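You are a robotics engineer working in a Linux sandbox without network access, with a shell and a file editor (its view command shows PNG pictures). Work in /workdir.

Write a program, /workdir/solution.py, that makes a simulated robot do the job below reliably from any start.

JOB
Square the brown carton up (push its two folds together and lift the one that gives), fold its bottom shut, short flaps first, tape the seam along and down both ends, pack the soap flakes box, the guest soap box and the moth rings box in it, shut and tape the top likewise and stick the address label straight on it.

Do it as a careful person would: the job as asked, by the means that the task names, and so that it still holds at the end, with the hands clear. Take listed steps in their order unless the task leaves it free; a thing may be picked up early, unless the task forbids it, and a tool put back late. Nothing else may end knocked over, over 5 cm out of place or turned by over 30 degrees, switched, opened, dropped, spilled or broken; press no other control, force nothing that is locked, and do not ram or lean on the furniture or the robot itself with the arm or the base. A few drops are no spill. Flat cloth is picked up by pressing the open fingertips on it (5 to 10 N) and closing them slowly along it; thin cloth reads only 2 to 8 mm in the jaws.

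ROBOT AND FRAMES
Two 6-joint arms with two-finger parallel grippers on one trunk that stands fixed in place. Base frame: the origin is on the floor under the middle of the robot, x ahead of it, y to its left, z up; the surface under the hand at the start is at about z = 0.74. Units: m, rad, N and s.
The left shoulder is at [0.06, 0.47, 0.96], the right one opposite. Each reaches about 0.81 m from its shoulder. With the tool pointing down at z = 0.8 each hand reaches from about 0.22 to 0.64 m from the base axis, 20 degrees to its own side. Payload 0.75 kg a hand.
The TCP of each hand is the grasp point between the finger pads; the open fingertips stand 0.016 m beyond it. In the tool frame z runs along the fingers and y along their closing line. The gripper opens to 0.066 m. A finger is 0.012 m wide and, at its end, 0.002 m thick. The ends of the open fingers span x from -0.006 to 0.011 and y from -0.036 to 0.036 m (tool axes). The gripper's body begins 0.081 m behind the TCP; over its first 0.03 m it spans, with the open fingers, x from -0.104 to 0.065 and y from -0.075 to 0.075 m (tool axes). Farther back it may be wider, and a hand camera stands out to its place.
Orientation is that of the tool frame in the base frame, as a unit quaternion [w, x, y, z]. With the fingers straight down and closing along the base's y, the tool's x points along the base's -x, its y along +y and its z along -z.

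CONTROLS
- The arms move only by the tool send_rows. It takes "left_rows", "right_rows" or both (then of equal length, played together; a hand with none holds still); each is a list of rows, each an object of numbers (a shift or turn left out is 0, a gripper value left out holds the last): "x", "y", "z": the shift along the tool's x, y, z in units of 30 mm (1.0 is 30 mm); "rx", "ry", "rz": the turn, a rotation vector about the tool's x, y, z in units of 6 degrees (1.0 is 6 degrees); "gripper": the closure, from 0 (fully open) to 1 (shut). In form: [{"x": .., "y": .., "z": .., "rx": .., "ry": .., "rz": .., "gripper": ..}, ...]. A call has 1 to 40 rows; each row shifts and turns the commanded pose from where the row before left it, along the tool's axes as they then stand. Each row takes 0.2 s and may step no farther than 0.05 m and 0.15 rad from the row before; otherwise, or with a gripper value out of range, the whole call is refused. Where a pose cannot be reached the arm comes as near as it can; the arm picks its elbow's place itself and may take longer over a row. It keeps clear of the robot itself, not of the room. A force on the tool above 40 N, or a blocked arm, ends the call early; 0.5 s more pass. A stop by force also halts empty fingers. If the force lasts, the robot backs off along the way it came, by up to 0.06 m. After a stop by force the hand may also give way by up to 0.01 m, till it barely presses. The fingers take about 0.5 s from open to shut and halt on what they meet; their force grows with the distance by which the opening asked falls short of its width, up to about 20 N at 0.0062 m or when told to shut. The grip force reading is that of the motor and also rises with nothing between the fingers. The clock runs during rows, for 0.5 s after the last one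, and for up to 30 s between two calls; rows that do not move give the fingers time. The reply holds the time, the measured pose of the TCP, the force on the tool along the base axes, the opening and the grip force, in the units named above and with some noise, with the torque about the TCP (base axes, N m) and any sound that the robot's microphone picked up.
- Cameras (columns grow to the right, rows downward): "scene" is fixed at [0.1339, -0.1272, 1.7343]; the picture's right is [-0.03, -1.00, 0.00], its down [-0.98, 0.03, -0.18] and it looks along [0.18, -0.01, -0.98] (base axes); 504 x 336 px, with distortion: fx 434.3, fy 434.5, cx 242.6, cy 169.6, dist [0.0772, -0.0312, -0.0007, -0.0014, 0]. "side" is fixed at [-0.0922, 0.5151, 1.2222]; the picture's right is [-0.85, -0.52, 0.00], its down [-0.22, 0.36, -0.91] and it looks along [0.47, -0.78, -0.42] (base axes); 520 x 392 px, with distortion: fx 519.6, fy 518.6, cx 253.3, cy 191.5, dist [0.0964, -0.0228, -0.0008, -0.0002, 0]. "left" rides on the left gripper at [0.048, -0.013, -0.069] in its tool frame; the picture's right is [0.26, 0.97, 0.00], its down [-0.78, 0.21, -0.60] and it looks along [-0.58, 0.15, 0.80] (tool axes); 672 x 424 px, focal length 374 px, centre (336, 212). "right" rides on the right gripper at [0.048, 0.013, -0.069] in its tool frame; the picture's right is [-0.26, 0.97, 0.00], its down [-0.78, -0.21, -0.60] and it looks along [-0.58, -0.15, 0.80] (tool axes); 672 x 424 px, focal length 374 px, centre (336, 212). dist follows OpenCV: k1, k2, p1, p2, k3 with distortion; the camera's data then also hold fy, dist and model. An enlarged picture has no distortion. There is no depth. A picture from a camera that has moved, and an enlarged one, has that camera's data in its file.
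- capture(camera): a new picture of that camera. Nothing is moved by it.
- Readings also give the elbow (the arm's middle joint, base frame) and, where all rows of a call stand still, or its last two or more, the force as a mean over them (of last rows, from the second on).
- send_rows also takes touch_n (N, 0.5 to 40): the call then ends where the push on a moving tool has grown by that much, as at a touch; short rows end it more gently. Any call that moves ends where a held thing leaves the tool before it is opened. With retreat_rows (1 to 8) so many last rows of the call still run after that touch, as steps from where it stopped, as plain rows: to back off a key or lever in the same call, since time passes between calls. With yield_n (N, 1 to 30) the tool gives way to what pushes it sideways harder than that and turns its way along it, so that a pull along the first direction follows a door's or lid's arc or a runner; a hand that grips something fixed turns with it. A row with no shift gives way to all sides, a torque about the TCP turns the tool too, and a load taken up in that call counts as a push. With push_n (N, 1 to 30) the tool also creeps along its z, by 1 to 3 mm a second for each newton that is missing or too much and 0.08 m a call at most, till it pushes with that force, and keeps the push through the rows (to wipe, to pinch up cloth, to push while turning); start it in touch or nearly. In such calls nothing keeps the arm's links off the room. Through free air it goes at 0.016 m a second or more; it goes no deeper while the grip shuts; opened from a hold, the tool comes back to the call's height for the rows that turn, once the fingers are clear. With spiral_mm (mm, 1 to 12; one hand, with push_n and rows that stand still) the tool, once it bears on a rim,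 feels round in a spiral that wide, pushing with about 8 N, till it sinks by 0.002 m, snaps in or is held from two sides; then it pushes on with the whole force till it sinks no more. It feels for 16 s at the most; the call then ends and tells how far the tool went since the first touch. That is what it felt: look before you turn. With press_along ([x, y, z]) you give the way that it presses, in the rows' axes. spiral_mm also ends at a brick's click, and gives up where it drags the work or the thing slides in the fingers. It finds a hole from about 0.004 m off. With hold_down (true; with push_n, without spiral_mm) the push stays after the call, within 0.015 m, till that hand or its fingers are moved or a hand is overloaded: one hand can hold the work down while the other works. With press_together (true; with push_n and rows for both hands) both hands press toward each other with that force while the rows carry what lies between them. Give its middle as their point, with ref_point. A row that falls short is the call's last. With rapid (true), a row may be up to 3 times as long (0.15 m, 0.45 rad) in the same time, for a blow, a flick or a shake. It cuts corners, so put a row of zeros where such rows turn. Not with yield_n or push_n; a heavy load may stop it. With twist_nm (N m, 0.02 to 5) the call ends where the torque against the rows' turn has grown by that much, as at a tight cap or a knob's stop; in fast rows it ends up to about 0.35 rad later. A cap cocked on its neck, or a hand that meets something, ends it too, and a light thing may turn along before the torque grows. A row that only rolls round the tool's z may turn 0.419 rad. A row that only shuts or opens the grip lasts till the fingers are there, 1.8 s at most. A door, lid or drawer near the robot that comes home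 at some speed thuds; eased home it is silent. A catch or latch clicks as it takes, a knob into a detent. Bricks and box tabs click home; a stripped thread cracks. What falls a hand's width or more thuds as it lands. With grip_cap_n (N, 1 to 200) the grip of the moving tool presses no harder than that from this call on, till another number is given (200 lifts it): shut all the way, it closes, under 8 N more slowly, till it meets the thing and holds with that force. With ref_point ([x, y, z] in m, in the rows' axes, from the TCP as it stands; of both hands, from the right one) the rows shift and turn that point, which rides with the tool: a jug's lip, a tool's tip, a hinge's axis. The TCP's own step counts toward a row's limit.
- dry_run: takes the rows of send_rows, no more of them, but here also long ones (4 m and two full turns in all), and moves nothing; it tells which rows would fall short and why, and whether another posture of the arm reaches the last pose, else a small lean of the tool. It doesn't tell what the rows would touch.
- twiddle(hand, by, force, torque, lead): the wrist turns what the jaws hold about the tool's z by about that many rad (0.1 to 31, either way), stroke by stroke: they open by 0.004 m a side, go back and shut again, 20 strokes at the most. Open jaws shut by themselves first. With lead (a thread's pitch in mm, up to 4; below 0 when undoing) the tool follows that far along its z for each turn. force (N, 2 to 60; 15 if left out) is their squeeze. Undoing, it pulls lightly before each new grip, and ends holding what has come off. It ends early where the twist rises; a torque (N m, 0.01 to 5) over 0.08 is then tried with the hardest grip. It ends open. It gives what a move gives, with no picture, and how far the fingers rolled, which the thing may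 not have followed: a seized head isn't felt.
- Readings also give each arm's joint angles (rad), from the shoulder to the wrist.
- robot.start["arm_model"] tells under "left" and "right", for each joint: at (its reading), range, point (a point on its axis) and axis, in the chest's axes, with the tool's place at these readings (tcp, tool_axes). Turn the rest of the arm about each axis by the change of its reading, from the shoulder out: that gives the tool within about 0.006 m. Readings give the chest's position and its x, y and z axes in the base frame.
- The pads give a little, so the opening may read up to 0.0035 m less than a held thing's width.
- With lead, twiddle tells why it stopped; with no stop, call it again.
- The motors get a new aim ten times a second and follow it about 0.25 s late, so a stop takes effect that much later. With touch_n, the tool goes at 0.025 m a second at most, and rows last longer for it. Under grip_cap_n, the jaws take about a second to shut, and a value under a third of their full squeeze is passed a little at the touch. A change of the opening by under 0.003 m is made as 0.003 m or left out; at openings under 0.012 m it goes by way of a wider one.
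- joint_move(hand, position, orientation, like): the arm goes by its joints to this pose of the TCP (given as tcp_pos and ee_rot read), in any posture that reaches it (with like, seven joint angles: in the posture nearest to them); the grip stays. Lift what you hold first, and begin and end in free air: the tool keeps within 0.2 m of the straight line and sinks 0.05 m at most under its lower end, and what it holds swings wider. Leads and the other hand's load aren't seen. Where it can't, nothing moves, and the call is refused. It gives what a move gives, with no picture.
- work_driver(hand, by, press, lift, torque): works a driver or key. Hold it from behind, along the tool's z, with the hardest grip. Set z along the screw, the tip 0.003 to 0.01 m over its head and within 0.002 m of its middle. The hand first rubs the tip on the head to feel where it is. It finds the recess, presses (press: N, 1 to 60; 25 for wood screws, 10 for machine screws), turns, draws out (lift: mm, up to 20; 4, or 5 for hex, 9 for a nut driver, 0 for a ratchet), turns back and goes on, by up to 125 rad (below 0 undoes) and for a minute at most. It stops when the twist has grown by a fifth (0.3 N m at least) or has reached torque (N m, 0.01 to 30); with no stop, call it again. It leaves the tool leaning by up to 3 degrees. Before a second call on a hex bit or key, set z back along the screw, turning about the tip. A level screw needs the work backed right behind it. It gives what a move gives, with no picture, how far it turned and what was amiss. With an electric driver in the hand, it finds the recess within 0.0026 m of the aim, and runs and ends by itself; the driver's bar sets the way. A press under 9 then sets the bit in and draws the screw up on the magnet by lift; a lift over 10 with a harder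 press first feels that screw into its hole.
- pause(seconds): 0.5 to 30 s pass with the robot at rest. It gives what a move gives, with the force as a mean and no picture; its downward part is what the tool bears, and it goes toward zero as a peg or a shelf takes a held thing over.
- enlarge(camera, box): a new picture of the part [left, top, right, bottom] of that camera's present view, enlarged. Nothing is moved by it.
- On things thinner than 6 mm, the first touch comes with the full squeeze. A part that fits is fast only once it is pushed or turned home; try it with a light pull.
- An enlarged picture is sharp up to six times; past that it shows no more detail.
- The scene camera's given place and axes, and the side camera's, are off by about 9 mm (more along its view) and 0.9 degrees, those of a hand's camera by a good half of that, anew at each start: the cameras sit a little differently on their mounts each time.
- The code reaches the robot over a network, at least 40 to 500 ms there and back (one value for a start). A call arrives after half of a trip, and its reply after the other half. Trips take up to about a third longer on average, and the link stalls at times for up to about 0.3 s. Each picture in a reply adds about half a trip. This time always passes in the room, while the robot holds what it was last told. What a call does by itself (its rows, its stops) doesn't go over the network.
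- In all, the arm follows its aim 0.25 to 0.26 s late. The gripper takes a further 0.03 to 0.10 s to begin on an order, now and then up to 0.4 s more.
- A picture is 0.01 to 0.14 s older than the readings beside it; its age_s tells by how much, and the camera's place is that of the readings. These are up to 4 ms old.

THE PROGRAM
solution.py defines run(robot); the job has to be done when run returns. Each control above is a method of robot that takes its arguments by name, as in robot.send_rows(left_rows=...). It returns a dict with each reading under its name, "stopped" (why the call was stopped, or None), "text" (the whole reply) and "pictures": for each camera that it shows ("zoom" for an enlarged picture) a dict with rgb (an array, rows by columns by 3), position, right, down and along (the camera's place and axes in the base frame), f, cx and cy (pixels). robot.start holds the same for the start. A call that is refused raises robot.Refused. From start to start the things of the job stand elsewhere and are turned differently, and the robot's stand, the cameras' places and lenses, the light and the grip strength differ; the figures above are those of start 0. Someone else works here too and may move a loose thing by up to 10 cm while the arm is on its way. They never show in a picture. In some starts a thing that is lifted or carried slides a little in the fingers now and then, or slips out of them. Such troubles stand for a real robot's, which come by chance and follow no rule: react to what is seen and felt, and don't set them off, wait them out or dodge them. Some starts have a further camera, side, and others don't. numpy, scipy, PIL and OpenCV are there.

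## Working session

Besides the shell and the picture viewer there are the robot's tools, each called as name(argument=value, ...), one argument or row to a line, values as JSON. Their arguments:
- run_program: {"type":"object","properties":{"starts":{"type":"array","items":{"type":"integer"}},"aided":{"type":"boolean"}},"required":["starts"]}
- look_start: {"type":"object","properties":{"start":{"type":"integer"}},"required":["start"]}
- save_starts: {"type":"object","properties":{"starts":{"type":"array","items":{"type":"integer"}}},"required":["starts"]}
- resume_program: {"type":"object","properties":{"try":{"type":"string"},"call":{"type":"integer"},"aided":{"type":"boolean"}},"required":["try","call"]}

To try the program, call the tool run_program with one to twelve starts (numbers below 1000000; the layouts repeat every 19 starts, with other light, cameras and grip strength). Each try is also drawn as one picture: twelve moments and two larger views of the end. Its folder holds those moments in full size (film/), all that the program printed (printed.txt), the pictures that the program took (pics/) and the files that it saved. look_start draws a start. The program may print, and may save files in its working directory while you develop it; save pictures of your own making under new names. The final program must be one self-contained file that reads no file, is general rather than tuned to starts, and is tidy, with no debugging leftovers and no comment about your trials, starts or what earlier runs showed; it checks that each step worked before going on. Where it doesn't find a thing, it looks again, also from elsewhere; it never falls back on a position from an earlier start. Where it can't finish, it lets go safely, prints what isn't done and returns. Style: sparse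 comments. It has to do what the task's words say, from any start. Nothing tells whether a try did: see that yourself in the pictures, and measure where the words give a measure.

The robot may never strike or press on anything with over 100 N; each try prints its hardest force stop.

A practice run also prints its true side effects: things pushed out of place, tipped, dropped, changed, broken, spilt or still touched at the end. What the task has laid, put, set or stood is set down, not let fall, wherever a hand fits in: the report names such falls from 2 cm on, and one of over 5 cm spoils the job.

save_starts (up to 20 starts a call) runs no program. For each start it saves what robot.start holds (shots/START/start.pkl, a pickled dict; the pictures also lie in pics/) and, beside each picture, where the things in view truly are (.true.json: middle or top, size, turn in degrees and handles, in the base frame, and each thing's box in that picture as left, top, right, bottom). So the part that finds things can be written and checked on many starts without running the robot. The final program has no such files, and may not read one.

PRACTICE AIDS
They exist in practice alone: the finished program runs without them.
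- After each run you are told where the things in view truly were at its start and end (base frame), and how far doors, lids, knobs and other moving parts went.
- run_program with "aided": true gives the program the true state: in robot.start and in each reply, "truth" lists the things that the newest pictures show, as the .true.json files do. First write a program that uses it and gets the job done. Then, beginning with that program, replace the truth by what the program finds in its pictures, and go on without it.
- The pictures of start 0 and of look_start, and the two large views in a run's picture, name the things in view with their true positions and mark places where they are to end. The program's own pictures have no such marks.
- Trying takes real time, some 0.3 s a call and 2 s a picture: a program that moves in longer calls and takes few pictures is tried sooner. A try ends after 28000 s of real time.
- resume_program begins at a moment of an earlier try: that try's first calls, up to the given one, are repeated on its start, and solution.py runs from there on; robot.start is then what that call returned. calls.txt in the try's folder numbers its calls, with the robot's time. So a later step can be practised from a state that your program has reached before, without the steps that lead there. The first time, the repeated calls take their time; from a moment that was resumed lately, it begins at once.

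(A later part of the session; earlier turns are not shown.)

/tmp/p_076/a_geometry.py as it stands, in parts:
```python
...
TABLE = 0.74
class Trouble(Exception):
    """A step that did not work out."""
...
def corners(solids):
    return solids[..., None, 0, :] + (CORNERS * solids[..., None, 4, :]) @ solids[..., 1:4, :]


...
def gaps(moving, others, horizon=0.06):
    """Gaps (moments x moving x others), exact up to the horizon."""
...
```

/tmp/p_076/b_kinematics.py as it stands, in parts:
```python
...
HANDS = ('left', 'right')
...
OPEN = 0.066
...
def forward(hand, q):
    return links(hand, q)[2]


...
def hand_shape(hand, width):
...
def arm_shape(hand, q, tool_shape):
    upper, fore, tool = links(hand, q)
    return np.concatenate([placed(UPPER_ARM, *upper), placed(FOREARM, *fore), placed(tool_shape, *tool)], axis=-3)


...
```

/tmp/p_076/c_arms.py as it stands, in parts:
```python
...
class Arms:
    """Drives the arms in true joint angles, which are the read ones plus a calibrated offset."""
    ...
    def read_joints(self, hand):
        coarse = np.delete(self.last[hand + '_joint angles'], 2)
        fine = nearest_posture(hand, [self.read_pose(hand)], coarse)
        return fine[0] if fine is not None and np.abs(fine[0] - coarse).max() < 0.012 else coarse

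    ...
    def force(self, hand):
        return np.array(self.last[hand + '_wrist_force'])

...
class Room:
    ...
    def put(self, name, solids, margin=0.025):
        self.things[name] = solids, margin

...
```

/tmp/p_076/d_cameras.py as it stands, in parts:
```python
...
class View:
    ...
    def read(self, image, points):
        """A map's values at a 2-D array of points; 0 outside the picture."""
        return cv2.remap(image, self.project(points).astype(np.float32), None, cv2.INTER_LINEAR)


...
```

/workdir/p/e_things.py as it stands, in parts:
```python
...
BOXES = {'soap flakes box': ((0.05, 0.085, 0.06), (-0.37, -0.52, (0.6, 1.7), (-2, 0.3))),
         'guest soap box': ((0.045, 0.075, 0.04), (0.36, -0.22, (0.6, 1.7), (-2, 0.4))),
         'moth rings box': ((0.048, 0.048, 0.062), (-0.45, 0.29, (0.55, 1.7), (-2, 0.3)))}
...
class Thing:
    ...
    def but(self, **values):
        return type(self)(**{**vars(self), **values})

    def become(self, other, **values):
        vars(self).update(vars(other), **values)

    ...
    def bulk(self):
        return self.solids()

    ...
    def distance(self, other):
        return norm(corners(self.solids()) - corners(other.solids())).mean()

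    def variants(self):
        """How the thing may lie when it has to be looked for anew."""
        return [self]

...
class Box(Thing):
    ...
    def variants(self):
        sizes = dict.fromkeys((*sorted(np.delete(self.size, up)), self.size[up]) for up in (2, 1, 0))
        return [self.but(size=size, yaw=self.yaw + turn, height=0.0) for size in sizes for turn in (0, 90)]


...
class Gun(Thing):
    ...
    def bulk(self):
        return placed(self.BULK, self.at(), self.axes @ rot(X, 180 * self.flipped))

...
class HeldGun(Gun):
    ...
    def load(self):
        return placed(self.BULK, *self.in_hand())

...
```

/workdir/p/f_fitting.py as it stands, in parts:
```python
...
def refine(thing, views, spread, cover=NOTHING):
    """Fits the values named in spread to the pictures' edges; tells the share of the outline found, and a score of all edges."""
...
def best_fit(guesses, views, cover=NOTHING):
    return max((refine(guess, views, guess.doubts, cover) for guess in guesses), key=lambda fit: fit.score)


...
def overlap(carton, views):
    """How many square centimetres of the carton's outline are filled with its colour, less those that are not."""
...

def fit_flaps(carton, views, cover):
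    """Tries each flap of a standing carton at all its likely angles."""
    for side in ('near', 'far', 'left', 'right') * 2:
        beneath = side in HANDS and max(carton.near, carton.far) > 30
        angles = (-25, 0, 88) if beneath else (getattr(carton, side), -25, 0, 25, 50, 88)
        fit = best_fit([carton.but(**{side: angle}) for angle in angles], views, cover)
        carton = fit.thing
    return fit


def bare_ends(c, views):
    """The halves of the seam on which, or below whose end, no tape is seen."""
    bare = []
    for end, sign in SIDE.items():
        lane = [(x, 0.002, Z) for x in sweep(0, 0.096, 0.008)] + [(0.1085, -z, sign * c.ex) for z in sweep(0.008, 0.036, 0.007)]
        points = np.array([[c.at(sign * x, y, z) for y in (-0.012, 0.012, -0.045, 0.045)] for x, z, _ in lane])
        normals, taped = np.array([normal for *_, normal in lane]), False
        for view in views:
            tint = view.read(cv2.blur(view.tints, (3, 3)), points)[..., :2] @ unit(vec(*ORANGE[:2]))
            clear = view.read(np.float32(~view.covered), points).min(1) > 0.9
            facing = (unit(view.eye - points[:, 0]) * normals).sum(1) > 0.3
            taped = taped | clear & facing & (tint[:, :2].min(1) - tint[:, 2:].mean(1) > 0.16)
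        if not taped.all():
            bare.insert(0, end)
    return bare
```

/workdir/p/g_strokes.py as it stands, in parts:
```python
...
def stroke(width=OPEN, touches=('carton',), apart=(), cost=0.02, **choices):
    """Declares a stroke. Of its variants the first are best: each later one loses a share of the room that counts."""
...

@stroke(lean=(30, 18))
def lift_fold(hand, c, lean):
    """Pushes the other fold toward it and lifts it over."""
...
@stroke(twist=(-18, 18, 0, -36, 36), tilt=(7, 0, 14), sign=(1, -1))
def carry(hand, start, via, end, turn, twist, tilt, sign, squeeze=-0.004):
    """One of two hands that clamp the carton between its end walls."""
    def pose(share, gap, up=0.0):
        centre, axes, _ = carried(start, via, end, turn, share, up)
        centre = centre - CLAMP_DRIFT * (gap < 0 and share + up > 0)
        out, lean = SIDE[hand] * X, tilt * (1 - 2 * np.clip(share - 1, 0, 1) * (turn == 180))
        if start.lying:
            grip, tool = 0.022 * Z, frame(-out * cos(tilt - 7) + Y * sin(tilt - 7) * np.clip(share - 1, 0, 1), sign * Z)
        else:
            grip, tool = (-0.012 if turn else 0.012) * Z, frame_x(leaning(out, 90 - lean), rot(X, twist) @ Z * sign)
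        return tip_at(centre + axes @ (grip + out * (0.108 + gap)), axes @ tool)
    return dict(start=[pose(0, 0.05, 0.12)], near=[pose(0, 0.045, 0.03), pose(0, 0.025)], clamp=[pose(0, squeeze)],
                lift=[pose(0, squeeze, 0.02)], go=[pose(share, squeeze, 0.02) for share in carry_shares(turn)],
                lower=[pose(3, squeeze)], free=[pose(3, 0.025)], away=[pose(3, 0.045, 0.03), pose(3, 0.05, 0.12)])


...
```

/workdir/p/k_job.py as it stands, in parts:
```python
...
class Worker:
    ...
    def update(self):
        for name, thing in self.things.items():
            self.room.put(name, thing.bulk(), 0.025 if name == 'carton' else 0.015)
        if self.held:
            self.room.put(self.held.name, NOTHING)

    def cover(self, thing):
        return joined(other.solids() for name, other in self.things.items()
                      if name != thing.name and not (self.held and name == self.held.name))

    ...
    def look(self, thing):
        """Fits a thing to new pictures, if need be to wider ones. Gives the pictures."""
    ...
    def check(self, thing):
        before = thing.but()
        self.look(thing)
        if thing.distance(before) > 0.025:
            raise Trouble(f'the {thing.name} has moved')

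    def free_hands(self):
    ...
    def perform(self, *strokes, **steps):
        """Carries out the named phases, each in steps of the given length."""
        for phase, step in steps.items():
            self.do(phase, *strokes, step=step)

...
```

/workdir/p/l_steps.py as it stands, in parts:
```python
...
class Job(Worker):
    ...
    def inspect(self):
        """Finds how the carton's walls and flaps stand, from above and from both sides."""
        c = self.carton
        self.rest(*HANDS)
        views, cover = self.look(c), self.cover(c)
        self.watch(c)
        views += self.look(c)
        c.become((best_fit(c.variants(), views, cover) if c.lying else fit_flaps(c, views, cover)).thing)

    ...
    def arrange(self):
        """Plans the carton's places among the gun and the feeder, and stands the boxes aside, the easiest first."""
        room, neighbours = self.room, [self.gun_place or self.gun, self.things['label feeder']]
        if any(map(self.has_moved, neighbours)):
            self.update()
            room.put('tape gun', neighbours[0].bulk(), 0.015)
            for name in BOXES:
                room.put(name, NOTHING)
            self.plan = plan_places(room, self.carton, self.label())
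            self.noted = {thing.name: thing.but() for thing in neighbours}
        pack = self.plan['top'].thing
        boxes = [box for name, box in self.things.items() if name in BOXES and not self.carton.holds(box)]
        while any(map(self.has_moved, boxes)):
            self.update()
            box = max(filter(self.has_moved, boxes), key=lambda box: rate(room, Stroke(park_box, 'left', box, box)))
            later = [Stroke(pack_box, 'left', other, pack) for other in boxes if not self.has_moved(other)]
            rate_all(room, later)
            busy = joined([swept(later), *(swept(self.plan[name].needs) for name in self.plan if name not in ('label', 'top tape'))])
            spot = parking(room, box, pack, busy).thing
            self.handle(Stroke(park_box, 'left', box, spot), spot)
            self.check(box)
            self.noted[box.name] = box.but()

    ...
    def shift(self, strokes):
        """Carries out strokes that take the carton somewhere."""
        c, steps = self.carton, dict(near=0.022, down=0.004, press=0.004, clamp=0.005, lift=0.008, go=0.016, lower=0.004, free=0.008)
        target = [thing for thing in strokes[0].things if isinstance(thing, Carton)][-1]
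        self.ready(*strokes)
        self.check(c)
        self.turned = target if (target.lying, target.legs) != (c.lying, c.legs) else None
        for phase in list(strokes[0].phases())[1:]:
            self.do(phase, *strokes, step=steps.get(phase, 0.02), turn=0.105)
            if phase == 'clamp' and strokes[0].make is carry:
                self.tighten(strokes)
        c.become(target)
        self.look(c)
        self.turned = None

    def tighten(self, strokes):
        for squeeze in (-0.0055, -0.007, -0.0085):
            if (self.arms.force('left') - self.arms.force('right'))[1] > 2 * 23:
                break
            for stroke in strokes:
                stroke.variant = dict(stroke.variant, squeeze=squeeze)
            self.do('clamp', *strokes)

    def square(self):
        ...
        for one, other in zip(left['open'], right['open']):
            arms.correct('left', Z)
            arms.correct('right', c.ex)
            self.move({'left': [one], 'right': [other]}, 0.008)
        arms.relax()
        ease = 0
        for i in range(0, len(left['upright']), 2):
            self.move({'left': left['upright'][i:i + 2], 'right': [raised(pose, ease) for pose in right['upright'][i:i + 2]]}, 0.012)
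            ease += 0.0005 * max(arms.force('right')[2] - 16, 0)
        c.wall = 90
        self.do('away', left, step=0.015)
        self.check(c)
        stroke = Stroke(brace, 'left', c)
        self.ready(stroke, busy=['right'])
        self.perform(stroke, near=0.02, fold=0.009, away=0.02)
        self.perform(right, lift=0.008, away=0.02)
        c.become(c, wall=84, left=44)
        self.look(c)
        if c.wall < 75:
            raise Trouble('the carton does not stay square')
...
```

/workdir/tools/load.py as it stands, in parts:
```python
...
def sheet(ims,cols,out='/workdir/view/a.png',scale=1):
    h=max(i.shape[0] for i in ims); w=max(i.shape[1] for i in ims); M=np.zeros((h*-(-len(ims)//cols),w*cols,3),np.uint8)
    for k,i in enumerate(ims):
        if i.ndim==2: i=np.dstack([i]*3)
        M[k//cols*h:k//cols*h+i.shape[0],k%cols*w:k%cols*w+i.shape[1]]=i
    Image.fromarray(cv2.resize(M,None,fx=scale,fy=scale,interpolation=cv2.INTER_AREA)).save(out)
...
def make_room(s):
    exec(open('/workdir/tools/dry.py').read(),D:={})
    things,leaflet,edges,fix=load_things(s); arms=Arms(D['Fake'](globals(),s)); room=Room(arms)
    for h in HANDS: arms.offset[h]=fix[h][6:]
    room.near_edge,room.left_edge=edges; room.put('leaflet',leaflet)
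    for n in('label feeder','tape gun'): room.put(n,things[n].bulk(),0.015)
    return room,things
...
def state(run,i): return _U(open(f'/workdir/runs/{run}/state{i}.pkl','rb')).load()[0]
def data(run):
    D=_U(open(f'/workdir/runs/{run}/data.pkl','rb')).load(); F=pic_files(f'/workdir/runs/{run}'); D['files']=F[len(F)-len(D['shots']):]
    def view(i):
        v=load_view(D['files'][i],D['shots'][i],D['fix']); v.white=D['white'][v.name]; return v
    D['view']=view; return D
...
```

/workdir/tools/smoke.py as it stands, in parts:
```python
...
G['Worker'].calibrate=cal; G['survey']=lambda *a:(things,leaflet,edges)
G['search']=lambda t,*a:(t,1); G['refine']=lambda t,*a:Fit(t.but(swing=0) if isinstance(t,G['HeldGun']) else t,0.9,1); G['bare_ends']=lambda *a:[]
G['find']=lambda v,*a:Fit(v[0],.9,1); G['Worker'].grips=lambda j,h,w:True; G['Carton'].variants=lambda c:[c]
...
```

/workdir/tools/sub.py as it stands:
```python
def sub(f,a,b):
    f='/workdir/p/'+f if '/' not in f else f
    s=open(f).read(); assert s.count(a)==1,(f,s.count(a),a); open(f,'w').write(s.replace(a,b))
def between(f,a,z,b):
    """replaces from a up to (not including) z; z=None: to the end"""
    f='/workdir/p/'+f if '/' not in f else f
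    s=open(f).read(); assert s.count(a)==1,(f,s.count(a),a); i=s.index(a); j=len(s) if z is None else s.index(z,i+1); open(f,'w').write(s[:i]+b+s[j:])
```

```bash
cd /workdir && export OMP_NUM_THREADS=1; python - <<'E'
exec(open('/workdir/tools/sub.py').read())
between('f_fitting.py','def fit_flaps(carton, views, cover):','def bare_ends','''def fit_flaps(carton, views, cover, sides=('near', 'far', 'left', 'right') * 2):
    """Tries flaps of a standing carton at all their likely angles."""
    for side in sides:
        beneath = side in HANDS and max(carton.near, carton.far) > 30
        angles = (-25, 0, 88) if beneath else (getattr(carton, side), -25, 0, 25, 50, 88)
        fits = (refine(carton.but(**{side: angle}), views, carton.doubts, cover) for angle in angles)
        carton = max(fits, key=lambda fit: fit.score + 0.5 * overlap(fit.thing, views)).thing
    return carton


''')
sub('l_steps.py',"c.become((best_fit(c.variants(), views, cover) if c.lying else fit_flaps(c, views, cover)).thing)","c.become(best_fit(c.variants(), views, cover).thing if c.lying else fit_flaps(c, views, cover))")
E
cat > /tmp/t12.py <<'E'
exec(open('/workdir/tools/load.py').read())
for run in sys.argv[1:]:
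    D=data(run)
    for i,(n,tag,before,after,fit,T,ids) in enumerate(D['looks']):
        if tag=='to pinch_long' and isinstance(after,Carton):
            V=[D['view'](k) for k in ids]; cover=fit[4]; c=after; end='top' if c.legs else 'bottom'; out=[]
            for side in HANDS:
                rows=[]
                for a in (88,50,0,-25):
                    f=best_fit([c.but(**{side:a})],V,cover); rows.append('%.0f:%.0f'%(getattr(f.thing,side),f.score+.5*overlap(f.thing,V)))
                out+=[side,'T%s'%T.get(f'brown carton {side} {end} flap',{}).get('now'),*rows]
            print(run[9:],i,len(ids),*out)
E
python /tmp/t12.py 078_start{1,2,3,5,6,7,8,10,11,12} 2>&1 | tail -30
```

```text
1 20 2 left T91.6 87:167 49:140 8:130 -25:69 right T91.2 89:167 51:165 6:150 -24:109
1 60 2 left T91.3 87:162 52:149 10:136 -26:62 right T91.3 83:160 51:154 2:152 -23:119
2 18 2 left T90.5 86:275 53:245 4:201 -25:135 right T90.8 91:278 51:236 -2:195 -24:205
2 59 2 left T86.5 84:175 52:165 3:170 -25:100 right T89.9 89:176 49:164 -1:160 -25:150
3 20 2 left T90.4 88:210 52:179 1:121 -24:83 right T91.1 91:211 53:183 4:166 -24:156
3 64 2 left T87.2 91:101 51:93 8:80 -24:24 right T91.0 88:104 51:104 4:100 -23:92
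5 18 2 left T91.9 90:184 50:149 1:104 -25:68 right T91.6 89:186 50:172 0:165 -25:162
5 63 2 left T90.8 88:67 49:69 -0:43 -27:10 right T90.7 87:62 48:75 0:81 -23:75
6 18 2 left T91.3 87:231 53:185 5:150 -25:86 right T91.7 94:232 52:185 -1:171 -25:164
6 57 2 left T87.1 90:130 56:124 4:122 -25:67 right T91.7 88:129 51:124 0:129 -25:117
7 20 2 left T91.9 88:272 50:224 7:169 -26:102 right T92.0 91:272 50:225 0:211 -25:201
7 58 2 left T87.1 88:125 57:123 5:110 -25:69 right T91.1 86:129 51:122 8:133 -25:121
8 21 2 left T90.3 88:256 50:219 2:181 -24:142 right T90.7 90:253 51:241 0:221 -22:220
8 59 2 left T86.1 85:136 49:126 2:100 -23:64 right T90.3 86:137 50:139 -2:144 -22:131
10 23 2 left T91.7 91:207 51:165 11:147 -25:69 right T92.0 87:208 51:182 4:172 -25:165
10 61 2 left T90.0 89:104 51:96 7:94 -28:27 right T92.2 84:102 52:94 0:95 -25:95
11 18 2 left T89.1 88:225 51:198 -0:159 -25:104 right T92.1 93:227 52:176 -2:168 -25:166
11 73 2 left T-26.3 87:75 50:77 4:86 -27:119 right T92.1 89:74 50:64 0:72 -24:56
12 20 2 left T90.2 88:162 52:122 2:78 -23:37 right T90.4 90:161 53:144 2:142 -25:134
12 67 2 left T89.0 87:93 53:78 1:53 -25:10 right T90.8 84:89 52:93 1:90 -26:82
12 77 3 left T89.7 86:281 50:271 2:218 -25:187 right T89.7 85:285 55:274 -0:249 -24:254
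```

```bash
cd /workdir && export OMP_NUM_THREADS=1; python - <<'E'
exec(open('/workdir/tools/sub.py').read())
sub('f_fitting.py','''        fits = (refine(carton.but(**{side: angle}), views, carton.doubts, cover) for angle in angles)
        carton = max(fits, key=lambda fit: fit.score + 0.5 * overlap(fit.thing, views)).thing
''','''        fits = (refine(carton.but(**{side: angle}), views, carton.doubts, cover) for angle in angles)
        carton = max(fits, key=lambda fit: fit.score + 0.5 * overlap(fit.thing, views)
                     + 10 * (abs(getattr(fit.thing, side) - getattr(carton, side)) < 12)).thing
''')
sub('k_job.py','''        self.look(thing)
        if thing.distance(before) > 0.025:
            raise Trouble(f'the {thing.name} has moved')
''','''        views = self.look(thing)
        if thing.distance(before) > 0.025:
            raise Trouble(f'the {thing.name} has moved')
        return views
''')
sub('l_steps.py','''        self.check(c)
        self.perform(pinch, near=0.02, around=0.015)
''','''        if fit_flaps(c, self.check(c), self.cover(c), ['left']).left < 70:
            raise Trouble('the left flap is not held down')
        self.perform(pinch, near=0.02, around=0.015)
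''')
E
sed -n '/STEP 6/,/STEP 7/p' runs/078_start3/log.txt | grep -v "to watch\|recover " | cut -c1-200 | head -70
```

```text
426 STEP 6 turn the carton over clock 807 real 1790
427    to carry send_ L[6, -5, -2] w66.0
428    to carry send_ R[1, 1, 3] w65.8
428 READY carry left {'twist': -18, 'tilt': 7, 'sign': 1} 15 carry right {'twist': -18, 'tilt': 7, 'sign': -1} 15
431 LOOK#38 carton 353,-148,-91.0 w88 n87 r89 f87 l90 -> 352,-148,-91.1 w89 n89 r88 f90 l90 share 0.86 sl | T [0.276, -0.145, 0.864] -91.0 t90 w88/88 F90 R90 B90 L90
432    carry.near send_ L[-4, 4, 3] w66.0 R[-5, -1, 4] w65.8
433    carry.clamp send_ L[-6, 23, 6] w66.0 R[-1, -18, 4] w65.8
434    carry.clamp send_ L[-6, 25, 7] w66.0 R[-1, -22, 4] w66.0
435    carry.lift send_ L[6, 11, -7] w65.8 R[5, -15, -6] w65.8
436    carry.go send_ L[6, 10, -8] w65.8 R[-2, -17, -2] w65.8
437    carry.lower send_ L[-5, 25, 7] w66.0 R[-5, -23, 6] w65.8
438    carry.free send_ L[5, -4, -5] w66.0 R[-3, 0, 2] w65.8
439    carry.away send_ L[1, -1, -5] w66.0 R[0, 2, -5] w65.8
442 LOOK#39 carton 340,-92,-90.0 w88 n87 r89 f87 l90 -> 340,-92,-91.2 w89 n89 r89 f90 l90 share 0.89 sl | T [0.264, -0.09, 0.864] -91.0 t90 w88/88 F90 R90 B90 L90
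443    to carry send_ L[-5, 3, 2] w66.0
444    to carry send_ R[6, 1, -3] w65.8
445    to carry joint R[-6, 1, 3] w65.8
446    to carry send_ R[-5, 2, 1] w65.8
446 READY carry left {'twist': 36, 'tilt': 7, 'sign': 1} 6 carry right {'twist': -36, 'tilt': 7, 'sign': 1} 10
450 LOOK#40 carton 340,-92,-91.2 w89 n89 r89 f90 l90 -> 340,-92,-90.6 w88 n90 r89 f90 l90 share 0.89 slr | T [0.264, -0.09, 0.864] -91.0 t90 w88/88 F90 R90 B90 L90
451    carry.near send_ L[-4, 4, 6] w66.0 R[4, 0, -6] w65.8
451 STOP send_rows stopped in row 7 (left hand): the force on the tool passed its limit at 40 N (the readings are from after the stop); the commanded pose is now the measured one []
451 NOTE carry.near a hand was stopped; trying again
467 READY watch left {'side': 0, 'steep': 48, 'flip': 1} 15
468 READY watch right {'side': 0, 'steep': 48, 'flip': 1} 15
472 SEEK carton 340,-93,-91.0 w88 n88 r89 f88 l90  | T [0.264, -0.09, 0.864] -91.0 t90 w88/88 F90 R90 B90 L90
481 READY watch left {'side': 0, 'steep': 48, 'flip': 1} 15
483 READY watch right {'side': 25, 'steep': 48, 'flip': -1} 2
499 READY watch left {'side': 0, 'steep': 48, 'flip': 1} 15
500 READY watch right {'side': 0, 'steep': 48, 'flip': 1} 15
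504 LOOK#41 carton 340,-93,-91.0 w88 n88 r89 f88 l90 -> 341,-93,-91.0 w88 n89 r89 f87 l90 share 0.89 slr | T [0.264, -0.09, 0.864] -91.0 t90 w88/88 F90 R90 B90 L90
504 RECOVERED cart 341,-93,-91.0 w88 n89 r88 f87 l90 T [0.264, -0.09, 0.864] -91.0 t90 w88/88 F90 R90 B90 L90; labe 472,242,-115.6 T [0.496, 0.229, 0.777] -116.0 t0; tape 350,-422,-20.7 T [0.436, -0.4
505    to carry send_ L[1, -1, 1] w66.0
506    to carry send_ R[-1, 1, 2] w65.8
507    to carry joint R[0, 2, 3] w65.8
508    to carry send_ R[0, 1, 3] w65.8
508 READY carry left {'twist': 36, 'tilt': 7, 'sign': 1} 7 carry right {'twist': -36, 'tilt': 7, 'sign': 1} 11
512 LOOK#42 carton 341,-93,-91.0 w88 n89 r88 f87 l90 -> 340,-92,-90.6 w88 n89 r88 f90 l90 share 0.89 slr | T [0.264, -0.09, 0.864] -91.0 t90 w88/88 F90 R90 B90 L90
513    carry.near send_ L[2, -3, -1] w66.0 R[4, 1, -7] w65.8
513 STOP send_rows stopped in row 8 (left hand): the force on the tool passed its limit at 42 N (the readings are from after the stop); the commanded pose is now the measured one []
513 NOTE carry.near a hand was stopped; trying again
529 READY watch left {'side': 0, 'steep': 48, 'flip': 1} 15
530 READY watch right {'side': 0, 'steep': 48, 'flip': 1} 15
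534 SEEK carton 340,-93,-91.1 w88 n89 r87 f91 l90  | T [0.264, -0.09, 0.864] -91.0 t90 w88/88 F90 R90 B90 L90
542 READY watch left {'side': 0, 'steep': 48, 'flip': 1} 15
544 READY watch right {'side': 25, 'steep': 48, 'flip': -1} 2
560 READY watch left {'side': 0, 'steep': 48, 'flip': 1} 15
561 READY watch right {'side': 0, 'steep': 48, 'flip': 1} 15
565 LOOK#43 carton 340,-93,-91.1 w88 n89 r87 f91 l90 -> 340,-93,-91.0 w88 n88 r85 f89 l90 share 0.88 slr | T [0.264, -0.09, 0.864] -91.0 t90 w88/88 F90 R90 B90 L90
565 RECOVERED cart 340,-93,-91.0 w88 n87 r87 f86 l90 T [0.264, -0.09, 0.864] -91.0 t90 w88/88 F90 R90 B90 L90; labe 476,236,-110.1 T [0.501, 0.22, 0.777] -110.0 t0; tape 349,-442,-12.3 T [0.436, -0.44
566    to carry send_ L[1, -1, 3] w66.0
567    to carry joint L[0, -1, 2] w66.0
568    to carry send_ L[-1, -1, 2] w66.0
569    to carry send_ R[1, 1, 3] w65.8
570    to carry joint R[0, 2, 2] w65.8
571    to carry send_ R[1, 2, 1] w65.8
571 READY carry left {'twist': -36, 'tilt': 7, 'sign': 1} 9 carry right {'twist': -18, 'tilt': 7, 'sign': 1} 13
575 LOOK#44 carton 340,-93,-91.0 w88 n87 r87 f86 l90 -> 341,-94,-90.8 w88 n89 r87 f89 l90 share 0.91 slr | T [0.264, -0.09, 0.864] -91.0 t90 w88/88 F90 R90 B90 L90
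576    carry.near send_ L[-3, 2, 4] w66.0 R[-4, -1, 4] w65.8
577    carry.clamp send_ L[-5, 22, 7] w66.0 R[-5, -20, 6] w66.0
578    carry.clamp send_ L[-6, 27, 7] w66.0 R[-6, -24, 7] w66.0
579    carry.lift send_ L[6, 16, -6] w65.8 R[3, -18, -8] w65.8
580    carry.go send_ L[4, 14, -4] w65.5 R[-4, -19, 4] w65.8
581    carry.go send_ L[4, 17, -7] w65.5 R[-4, -24, 4] w65.8
582    carry.lower send_ L[-2, 23, 6] w65.5 R[-5, -24, 4] w65.8
583    carry.free send_ L[3, -2, -6] w66.0 R[2, 1, -5] w65.8
584    carry.away send_ L[4, -3, -6] w66.0 R[5, 3, -6] w65.8
587 LOOK#45 carton 326,-17,-90.0 w90 n0 r0 f0 l0 -> 326,-18,-91.6 w92 n2 r1 f-2 l-1 share 0.80 sl | T [0.405, -0.019, 0.79] -92.0 t90 w88/88 F-1 R-0 B1 L0
587 STEP 7 spread the top flaps clock 1145 real 2086
```

```bash
cd /workdir && export OMP_NUM_THREADS=1; cat > /tmp/t13.py <<'E'
exec(open('/workdir/tools/load.py').read())
D=data('078_start3'); j=state('078_start3',6)
print({k:(round(t.x,3),round(t.y,3),round(t.yaw,1)) for k,t in j.things.items()})
for n,tag,k,r,heard in D['trace']:
    if n in (446,451,508,513,576):
        for h,name in (('left','label feeder'),('right','tape gun')):
            A=Arms.__new__(Arms); A.last=r; q=A.read_joints(h)+D['fix'][h][6:]
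            S=arm_shape(h,q[None],hand_shape(h,OPEN)); g=gaps(S,j.things[name].bulk(),0.2)[0].min(1)
            p,R=forward(h,q); print(n,h,q.round(2),p.round(3),'x',R[:,0].round(2),'z',R[:,2].round(2),'gaps',(g[:9]*1e3).round(), 'low',(corners(S[0])[:9,:,2].min(1)-TABLE).round(3))
print([(i,s[0],s[1]) for i,s in enumerate(D['shots']) if 446<s[0]<452 or 508<s[0]<514])
E
python /tmp/t13.py; python - <<'E'
exec(open('/workdir/tools/load.py').read())
D=data('078_start3'); ids=[i for i,s in enumerate(D['shots']) if 446<s[0]<452]
sheet([D['view'](i).rgb for i in ids],3,scale=.7)
E
```

```text
{'carton': (np.float64(0.353), np.float64(-0.148), np.float64(-91.0)), 'label feeder': (np.float64(0.471), np.float64(0.242), np.float64(-115.8)), 'tape gun': (np.float64(0.35), np.float64(-0.42), np.float64(-20.0)), 'soap flakes box': (np.float64(0.399), np.float64(0.418), np.float64(-90.2)), 'guest soap box': (np.float64(0.25), np.float64(0.393), np.float64(-90.3)), 'moth rings box': (np.float64(0.497), np.float64(0.37), np.float64(-90.1))}
446 left [0.58 0.33 2.12 1.94 1.12 0.01] [0.345 0.082 0.971] x [-0.6  -0.09  0.79] z [-0.02 -0.99 -0.12] gaps [200. 200. 200. 159. 139. 139. 200.  78. 120.] low [0.269 0.447 0.314 0.221 0.196 0.169 0.268 0.146 0.188]
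446 right [ 0.02  0.15  2.41 -1.61 -1.44 -1.93] [ 0.334 -0.267  0.971] x [0.59 0.09 0.81] z [ 0.02  0.99 -0.13] gaps [200. 200. 200. 182. 152. 134. 200. 106. 148.] low [0.276 0.473 0.325 0.224 0.197 0.171 0.254 0.146 0.188]
451 left [ 0.6   0.58  2.1   2.07  1.21 -0.24] [0.345 0.075 0.885] x [-0.6  -0.09  0.79] z [-0.01 -0.99 -0.12] gaps [200. 200. 200.  92.  71.  82. 149.  11.  50.] low [0.256 0.396 0.245 0.137 0.109 0.082 0.182 0.059 0.101]
451 right [ 0.04  0.51  2.37 -1.55 -1.43 -2.26] [ 0.338 -0.259  0.877] x [0.58 0.1  0.81] z [ 0.01  0.99 -0.13] gaps [200. 200. 200.  94.  66.  58. 130.  13.  56.] low [0.26  0.412 0.252 0.136 0.103 0.077 0.16  0.051 0.094]
508 left [0.58 0.33 2.13 1.95 1.12 0.01] [0.345 0.083 0.966] x [-0.59 -0.1   0.8 ] z [-0.01 -0.99 -0.13] gaps [200. 200. 200. 159. 137. 137. 200.  74. 116.] low [0.269 0.446 0.312 0.217 0.192 0.166 0.264 0.141 0.183]
508 right [ 0.02  0.16  2.4  -1.61 -1.45 -1.94] [ 0.335 -0.267  0.97 ] x [0.58 0.09 0.81] z [ 0.02  0.99 -0.13] gaps [200. 200. 200. 180. 150. 131. 200. 104. 146.] low [0.275 0.472 0.324 0.222 0.196 0.169 0.253 0.144 0.187]
513 left [ 0.63  0.62  2.06  2.1   1.23 -0.31] [0.347 0.061 0.882] x [-0.65 -0.06  0.76] z [-0.01 -1.   -0.09] gaps [200. 200. 200.  81.  65.  78. 147.   9.  56.] low [0.254 0.387 0.238 0.129 0.104 0.076 0.176 0.057 0.097]
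513 right [ 0.08  0.58  2.35 -1.51 -1.42 -2.31] [ 0.339 -0.25   0.86 ] x [0.58 0.1  0.81] z [ 0.01  0.99 -0.13] gaps [200. 200. 195.  78.  50.  58. 121.   2.  40.] low [0.257 0.398 0.238 0.12  0.086 0.06  0.143 0.034 0.077]
576 left [ 0.65  0.7   2.03 -1.02 -1.22 -2.17] [0.342 0.054 0.853] x [ 0.58 -0.1   0.81] z [-0.02 -0.99 -0.12] gaps [200. 200. 177.  58.  46.  46.  96.  86.  78.] low [0.25  0.369 0.217 0.106 0.078 0.051 0.135 0.026 0.068]
576 right [ 0.11  0.61  2.34 -1.47 -1.42 -2.65] [ 0.339 -0.242  0.852] x [0.3  0.11 0.95] z [ 0.02  0.99 -0.13] gaps [200. 200. 188.  69.  49.  58. 133.  11.  41.] low [0.255 0.39  0.23  0.112 0.083 0.068 0.146 0.017 0.066]
[(141, 448, 'scene'), (142, 449, 'left'), (143, 450, 'right'), (168, 510, 'scene'), (169, 511, 'left'), (170, 512, 'right')]
```

```bash
cd /workdir && export OMP_NUM_THREADS=1; python - <<'E'
exec(open('/workdir/tools/sub.py').read())
sub('k_job.py',"0.025 if name == 'carton' else 0.015)","0.015 if name in BOXES else 0.025)")
sub('l_steps.py',"room.put('tape gun', neighbours[0].bulk(), 0.015)","room.put('tape gun', neighbours[0].bulk())")
sub('/workdir/tools/load.py',"things[n].bulk(),0.015)","things[n].bulk())")
E
sed -n '/STEP 2/,/STEP 3/p' runs/078_start3/log.txt | grep -v "to watch\|recover \|READY watch" | cut -c1-160 | sed -n 1,60p; grep -h -B4 -A1 "STOP" runs/078_start3/log.txt | grep -A4 "clamp" | cut -c1-150 | head; for s in 1 2 3 5 6 7 8 10 11 12; do echo -n "$s: "; grep "carry.clamp" runs/078_start$s/log.txt | awk '{if ($1!=p+1) printf "| "; p=$1; gsub(/,/,""); printf "%s/%s ", $5,$9}'; echo; done
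```

```text
151 STEP 2 square the carton up clock 248 real 1184
152    to slide send_ L[0, 0, -5] w65.8
153    to slide send_ L[1, -1, 4] w65.8
154    to slide send_ R[2, 0, 4] w66.0
154 READY slide left {'lean': 12} 15 slide right {'lean': 12} 15
158 LOOK#9 carton 313,-54,-80.9 w2 n0 r0 f0 l0 -> 314,-56,-81.1 w2 n0 r0 f0 l0 share 0.90 slr | T [0.313, -0.057, 0.742] -81.0 t0 w2/2 F0 R-0 B0 L0
159    slide.near send_ L[-4, 6, 3] w65.8 R[0, 0, 3] w66.0
160    slide.down send_ L[-3, 4, 3] w65.8 R[-4, -4, 10] w66.0
161    slide.clamp send_ L[-5, 9, 5] w65.8 R[-5, -14, 12] w66.0
162    slide.go send_ L[-5, 9, 3] w65.8 R[-1, -6, -1] w66.0
163    slide.free send_ L[4, -9, -2] w65.8 R[5, 3, -5] w66.0
164    slide.away send_ L[1, -1, -5] w65.8 R[1, 0, -5] w66.0
168 LOOK#10 carton 336,-30,-90.0 w2 n0 r0 f0 l0 -> 330,-31,-89.5 w2 n0 r0 f0 l0 share 0.98 slr | T [0.331, -0.031, 0.742] -90.0 t0 w2/2 F? R-0 B0 L0
169    to stop_fold send_ L[-3, 7, 1] w65.8
170    to stop_fold send_ R[5, 2, -3] w66.0
170 READY stop_fold left {} 11 lift_fold right {'lean': 18} 15
174 LOOK#11 carton 330,-31,-89.5 w2 n0 r0 f0 l0 -> 330,-30,-89.5 w2 n0 r0 f0 l0 share 0.94 slr | T [0.331, -0.031, 0.742] -90.0 t0 w2/2 F0 R-0 B? L0
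175    stop_fold.near send_ L[-1, 2, 3] w65.8 R[2, 0, 4] w66.0
176    stop_fold.down send_ L[-5, 7, 6] w66.0 R[0, 0, 3] w66.0
177    stop_fold.squeeze send_ L[-8, 18, 8] w65.8 R[-4, -16, 2] w66.0
178    stop_fold.squeeze send_ L[-6, 19, 13] w65.8 R[5, -13, -7] w66.0
179    stop_fold.squeeze send_ L[-8, 26, 16] w65.8 R[1, -18, -4] w66.0
180    stop_fold.squeeze send_ L[1, 18, 17] w66.0 R[3, -25, -1] w66.0
181    stop_fold.squeeze send_ L[0, 9, 6] w66.0 R[1, -29, 1] w66.0
182    stop_fold.squeeze send_ L[-3, 4, 2] w65.8 R[2, 2, 1] w66.0
182 STOP send_rows stopped in row 4 (right hand): the force on the tool passed its limit at 40 N (the readings are from after the stop); the commanded pose is n
182 NOTE stop_fold.squeeze a hand was stopped; trying again
208 LOOK#12 carton 335,-24,-88.7 w2 n0 r0 f0 l0 -> 335,-24,-88.7 w2 n0 r0 f0 l0 share 0.98 slr | T [0.336, -0.024, 0.742] -89.0 t0 w2/2 F-0 R-0 B0 L0
208 RECOVERED cart 335,-24,-88.8 w2 n0 r0 f0 l0 T [0.336, -0.024, 0.742] -89.0 t0 w2/2 F-0 R-0 B0 L0; labe 471,242,-115.8 T -; tape 348,-421,-20.2 T -; soap 399
209    to stop_fold send_ L[0, 0, 2] w65.8
210    to stop_fold send_ R[2, -1, 3] w66.0
210 READY stop_fold left {} 8 lift_fold right {'lean': 30} 15
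214 LOOK#13 carton 335,-24,-88.8 w2 n0 r0 f0 l0 -> 336,-23,-88.8 w2 n0 r0 f0 l0 share 0.94 slr | T [0.336, -0.024, 0.742] -89.0 t0 w2/2 F-0 R-0 B? L0
215    stop_fold.near send_ L[1, 0, 3] w65.8 R[-4, -2, 4] w66.0
216    stop_fold.down send_ L[-3, 5, 3] w65.8 R[-4, -1, 4] w66.0
217    stop_fold.squeeze send_ L[-6, 17, 8] w65.8 R[-6, -20, 12] w66.0
218    stop_fold.squeeze send_ L[-8, 23, 11] w65.8 R[5, -12, -6] w66.0
219    stop_fold.squeeze send_ L[-4, 21, 16] w65.8 R[-1, -15, -5] w66.0
220    stop_fold.squeeze send_ L[4, 14, 12] w65.8 R[0, -12, -2] w66.0
221    stop_fold.squeeze send_ L[2, 5, 8] w66.0 R[-1, -10, 0] w66.0
222    stop_fold.squeeze send_ L[1, 10, 10] w66.0 R[-1, -9, 1] w66.0
223    stop_fold.squeeze send_ L[-1, 12, 5] w66.0 R[-4, -15, 11] w66.0
224    stop_fold.squeeze send_ L[-3, 16, 15] w66.0 R[-3, -12, 14] w66.0
225    stop_fold.squeeze send_ L[0, 10, 10] w65.8 R[-3, -12, 16] w66.0
226    stop_fold.squeeze send_ L[1, 7, 7] w65.8 R[-3, -8, 16] w65.8
227    stop_fold.squeeze send_ L[1, 4, 7] w65.8 R[-1, -8, 15] w65.5
228    stop_fold.away send_ L[0, 0, -5] w65.8
232 LOOK#14 carton 336,-23,-88.8 w90 n0 r0 f0 l0 -> 337,-23,-88.9 w91 n0 r0 f0 l-1 share 0.94 slr | T [0.338, -0.023, 0.742] -89.0 t0 w90/90 F? R-0 B0 L0
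233    to brace send_ L[-1, -1, -5] w0.0
234    to brace send_ L[1, -1, -4] w0.0
235    to brace joint L[4, -5, -2] w0.0
236    to brace send_ L[0, -1, 4] w0.0
236 READY brace left {'swing': 10, 'dip': 0.45, 'sign': 1} 13
237    brace.near send_ L[-2, 4, 4] w0.0
238    brace.fold send_ L[-12, 8, 4] w0.0
239    brace.away send_ L[2, -3, -7] w0.0
240    lift_fold.lift send_ R[1, 0, -4] w66.0
241    lift_fold.away send_ R[-1, 0, -4] w66.0
245 LOOK#15 carton 337,-23,-88.9 w84 n0 r0 f0 l44 -> 337,-13,-89.4 w86 n0 r0 f0 l45 share 0.90 slr | T [0.338, -0.013, 0.743] -90.0 t1 w85/85 F-2 R-0 B-1 L46
245 STEP 3 stand it on its head clock 399 real 1340
762    carry.clamp send_ L[-1, 4, 2] w66.0 R[-1, -1, 2] w66.0
762 STOP send_rows stopped in row 8 (left hand): the force on the tool passed its limit at 40 N (the readings are from after the stop); the commanded 
762 NOTE carry.clamp a hand was stopped; trying again
1: | 19/-18 20/-21 25/-22 | 28/-25 | 28/-21 | 31/-28 | 32/-32 
2: | 18/-14 21/-18 24/-20 25/-22 | 27/-29 | 23/-17 26/-21 | 22/-20 28/-24 | 33/-31 
3: | 18/-18 21/-21 23/-24 | 24/-27 | 23/-18 25/-22 | 22/-20 27/-24 | 4/-1 | hand/again | 33/-31 
5: | 17/-17 22/-20 21/-21 26/-26 | 26/-22 | 23/-20 28/-23 | 24/-20 24/-25 | 20/-16 23/-19 23/-21 27/-23 
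6: | 16/-16 19/-19 22/-21 25/-25 | 25/-27 | 26/-20 | 18/-18 26/-23 
7: | 19/-17 22/-22 25/-26 | 24/-24 | 27/-21 | 29/-26 | 14/-13 16/-14 17/-16 21/-15 
8: | 23/-19 24/-21 30/-26 | 29/-30 | 25/-22 | 29/-29 
10: | 16/-16 18/-18 23/-22 26/-25 | 24/-24 | 24/-22 26/-22 | 31/-27 
11: | 15/-13 17/-17 21/-20 25/-24 | 21/-20 26/-23 | 23/-16 26/-22 | 21/-18 24/-20 28/-25 | 17/-18 20/-22 23/-23 24/-26 | 18/-20 21/-23 25/-25 
12: | 17/-15 20/-19 22/-22 24/-26 | 25/-23 | 27/-21 | 28/-28 | 28/-28 | 31/-31 
```

```bash
cd /workdir && export OMP_NUM_THREADS=1; for f in runs/07[468]_start*/log.txt; do echo -n "$(echo $f | cut -d/ -f2): "; grep -h "READY stop_fold" $f | sed 's/.*lean.: \([0-9]*\).*/lean\1/' | tr '\n' ' '; grep "stop_fold.squeeze send" $f | head -6 | awk '{gsub(/,/,""); printf "%s ", $9}'; echo; done
```

```text
074_start0: lean30 -15 -15 -18 -18 
074_start1: 
074_start6: lean30 -14 -13 -17 -10 
074_start9: lean30 -16 -16 -17 -16 
076_start0: lean30 -12 -13 -18 -13 
076_start1: lean30 -21 -16 -14 -18 
076_start12: lean30 -15 -13 -19 -14 
076_start14: lean30 -11 -8 -14 -11 
076_start3: lean18 lean30 lean30 lean30 lean30 -18 -16 -18 -27 
076_start5: 
076_start7: 
076_start9: lean30 -17 -15 -16 -17 
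078_start1: lean30 -20 -15 -19 -16 -14 -12 
078_start10: lean30 -15 -13 -12 -14 -9 -10 
078_start11: lean30 -14 -12 -16 -10 -9 -9 
078_start12: lean30 -15 -14 -17 -16 -12 -13 
078_start2: lean18 -14 -12 -14 -12 -9 -10 
078_start3: lean18 lean30 -16 -13 -18 -25 -29 2 
078_start4: 
078_start5: lean30 -17 -14 -15 -16 -10 -10 
078_start6: lean30 -15 -14 -17 -14 -12 -11 
078_start7: lean30 -18 -11 -18 -15 -13 -12 
078_start8: lean30 -15 -15 -19 -17 -11 -11 
078_start9: 
```

```bash
cd /workdir && export OMP_NUM_THREADS=1; python - <<'E'
exec(open('/workdir/tools/sub.py').read())
sub('g_strokes.py',"@stroke(lean=(30, 18))\ndef lift_fold","@stroke(cost=0.8, lean=(30, 22))\ndef lift_fold")
sub('g_strokes.py',"sign, squeeze=-0.004):","sign, squeeze=-0.002):")
sub('l_steps.py',"for squeeze in (-0.0055, -0.007, -0.0085):","for squeeze in (-0.0038, -0.0055, -0.007, -0.0085):")
sub('l_steps.py','''            ease += 0.0005 * max(arms.force('right')[2] - 16, 0)
''','''            ease += 0.0005 * max(arms.force('right')[2] - 16, 0)
            if arms.force('right') @ c.ex > 28:
                raise Trouble('the carton does not open')
''')
E
cat tools/dryrun.py | head -30; python tools/build.py dev; time python tools/smoke.py 7 9 2>&1 | tail -22 | cut -c1-200
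```

```text
exec(open('/workdir/tools/load.py').read())
exec(open('/workdir/tools/dry.py').read(),D:={})
for s in map(int,sys.argv[1:]):
    things,leaflet,edges,fix=load_things(s); r=D['Fake'](globals(),s); job=Job(r); A=job.arms
    job.calibrate=lambda: (job.room.put('unseen',NOTHING),job.rest(*HANDS)); survey=lambda *a: (things,leaflet,edges)
    job.look=lambda t,**k: job.update() or []; fit_flaps=lambda c,*a: Fit(c,1,1); best_fit=lambda g,*a: Fit(g[0],1,1); bare_ends=lambda *a: []
    def mg(): job.ready(Stroke(show_gun,"right",job.carton,job.held)); A.load['right']=job.held.load()
    job.measure_gun=mg; cur={}; low={}
    h0=job.handle
    def handle(st,t): cur['w']=st.things[0].size[0]; h0(st,t); cur.pop('w')
    job.handle=handle; A.opening=lambda h: max(r.w[h],cur.get('w',0) if h=='left' else 0.022*bool(job.held))
    d0=job.do
    def do(ph,*st,**k): cur['ph']=st[0].make.__name__+'.'+ph; d0(ph,*st,**k); cur['ph']='after '+cur['ph']
    job.do=do
    def hook():
        a,b=(arm_shape(h,r.q[h],A.tool_shape(h)) for h in HANDS); g=gaps(a[None],b).min(); k=cur.get('ph'); low[k]=min(low.get(k,1),g)
    r.hook=hook; t=time.time()
    for what,step,*args in job.steps():
        try: step(*args)
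        except Trouble as e: print(s,'TROUBLE',what,e,cur); break
    print(s,'clock',round(r.clock),'calls',r.calls,'cpu',round(time.time()-t),'hand gaps',{k:round(v*1000) for k,v in low.items() if v<0.028})
2623 lines
357 FAILED to pinch_long Traceback (most recent call last):
  File "solution.py", line 2614, in run
    job.attempt(step, *args)
    ~~~~~~~~~~~^^^^^^^^^^^^^
  File "solution.py", line 2071, in attempt
    raise Trouble('it failed five times')
sol.Trouble: it failed five times

157 to hold_short test; trying again
207 to pinch_long the left flap is not held down; trying again
257 to pinch_long the left flap is not held down; trying again
307 to pinch_long the left flap is not held down; trying again
357 to pinch_long the left flap is not held down
4 fold the bottom shut: Trouble('it failed five times') | call 362 real 25
calls 363
real	0m25.349s
user	0m25.086s
sys	0m0.121s
```

```bash
cd /workdir && export OMP_NUM_THREADS=1; sed -i "s/G\['bare_ends'\]=lambda \*a:\[\]/G['bare_ends']=lambda *a:[]; G['overlap']=lambda *a:0/" tools/smoke.py; sed -i 's/fit_flaps=lambda c,\*a: Fit(c,1,1)/fit_flaps=lambda c,*a: c/' tools/dryrun.py; time python tools/smoke.py 7 9 2>&1 | tail -22 | cut -c1-200; time python tools/dryrun.py 0 3 4 9 11 2>&1 | tail | cut -c1-250
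```

```text
157 to hold_short test; trying again
247 to carry test; trying again
348 to hold_edge test; trying again
413 to carry test; trying again
692 to show_gun test; trying again
756 to carry test; trying again
finished | call 844 real 26
calls 845
0 clock 1033 calls 429 cpu 16 hand gaps {'span_shorts.span': 19, 'hold_short.away': 20, 'hold_long.fold': 16, 'span_shorts.away': 23, 'push_long.fold': 23, 'hold_long.away': 22, 'tape_right.near': 18, 'tape_right.press': 20, 'tape_right.top': 24, 'ta
3 clock 1001 calls 418 cpu 64 hand gaps {'span_shorts.span': 19, 'hold_short.away': 20, 'hold_long.fold': 17, 'span_shorts.away': 23, 'push_long.fold': 23, 'hold_long.away': 23, 'tape_right.near': 18, 'tape_right.press': 20, 'tape_right.top': 25, 'ta
4 clock 983 calls 403 cpu 19 hand gaps {'span_shorts.span': 19, 'hold_short.away': 20, 'hold_long.fold': 17, 'span_shorts.away': 23, 'push_long.fold': 23, 'hold_long.away': 23, 'tape_right.near': 18, 'tape_right.press': 20, 'tape_right.top': 24, 'tap
9 clock 990 calls 415 cpu 15 hand gaps {'span_shorts.span': 19, 'hold_short.away': 20, 'hold_long.fold': 17, 'span_shorts.away': 23, 'push_long.fold': 23, 'hold_long.away': 23, 'tape_right.near': 18, 'tape_right.press': 19, 'tape_right.top': 24, 'tap
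11 clock 991 calls 413 cpu 12 hand gaps {'span_shorts.span': 19, 'hold_short.away': 20, 'hold_long.fold': 16, 'span_shorts.away': 23, 'push_long.fold': 23, 'hold_long.away': 23, 'tape_right.near': 18, 'tape_right.press': 20, 'tape_right.top': 24, 'ta
real	0m26.608s
user	0m26.488s
sys	0m0.055s

real	2m5.741s
user	2m5.015s
sys	0m0.058s
```

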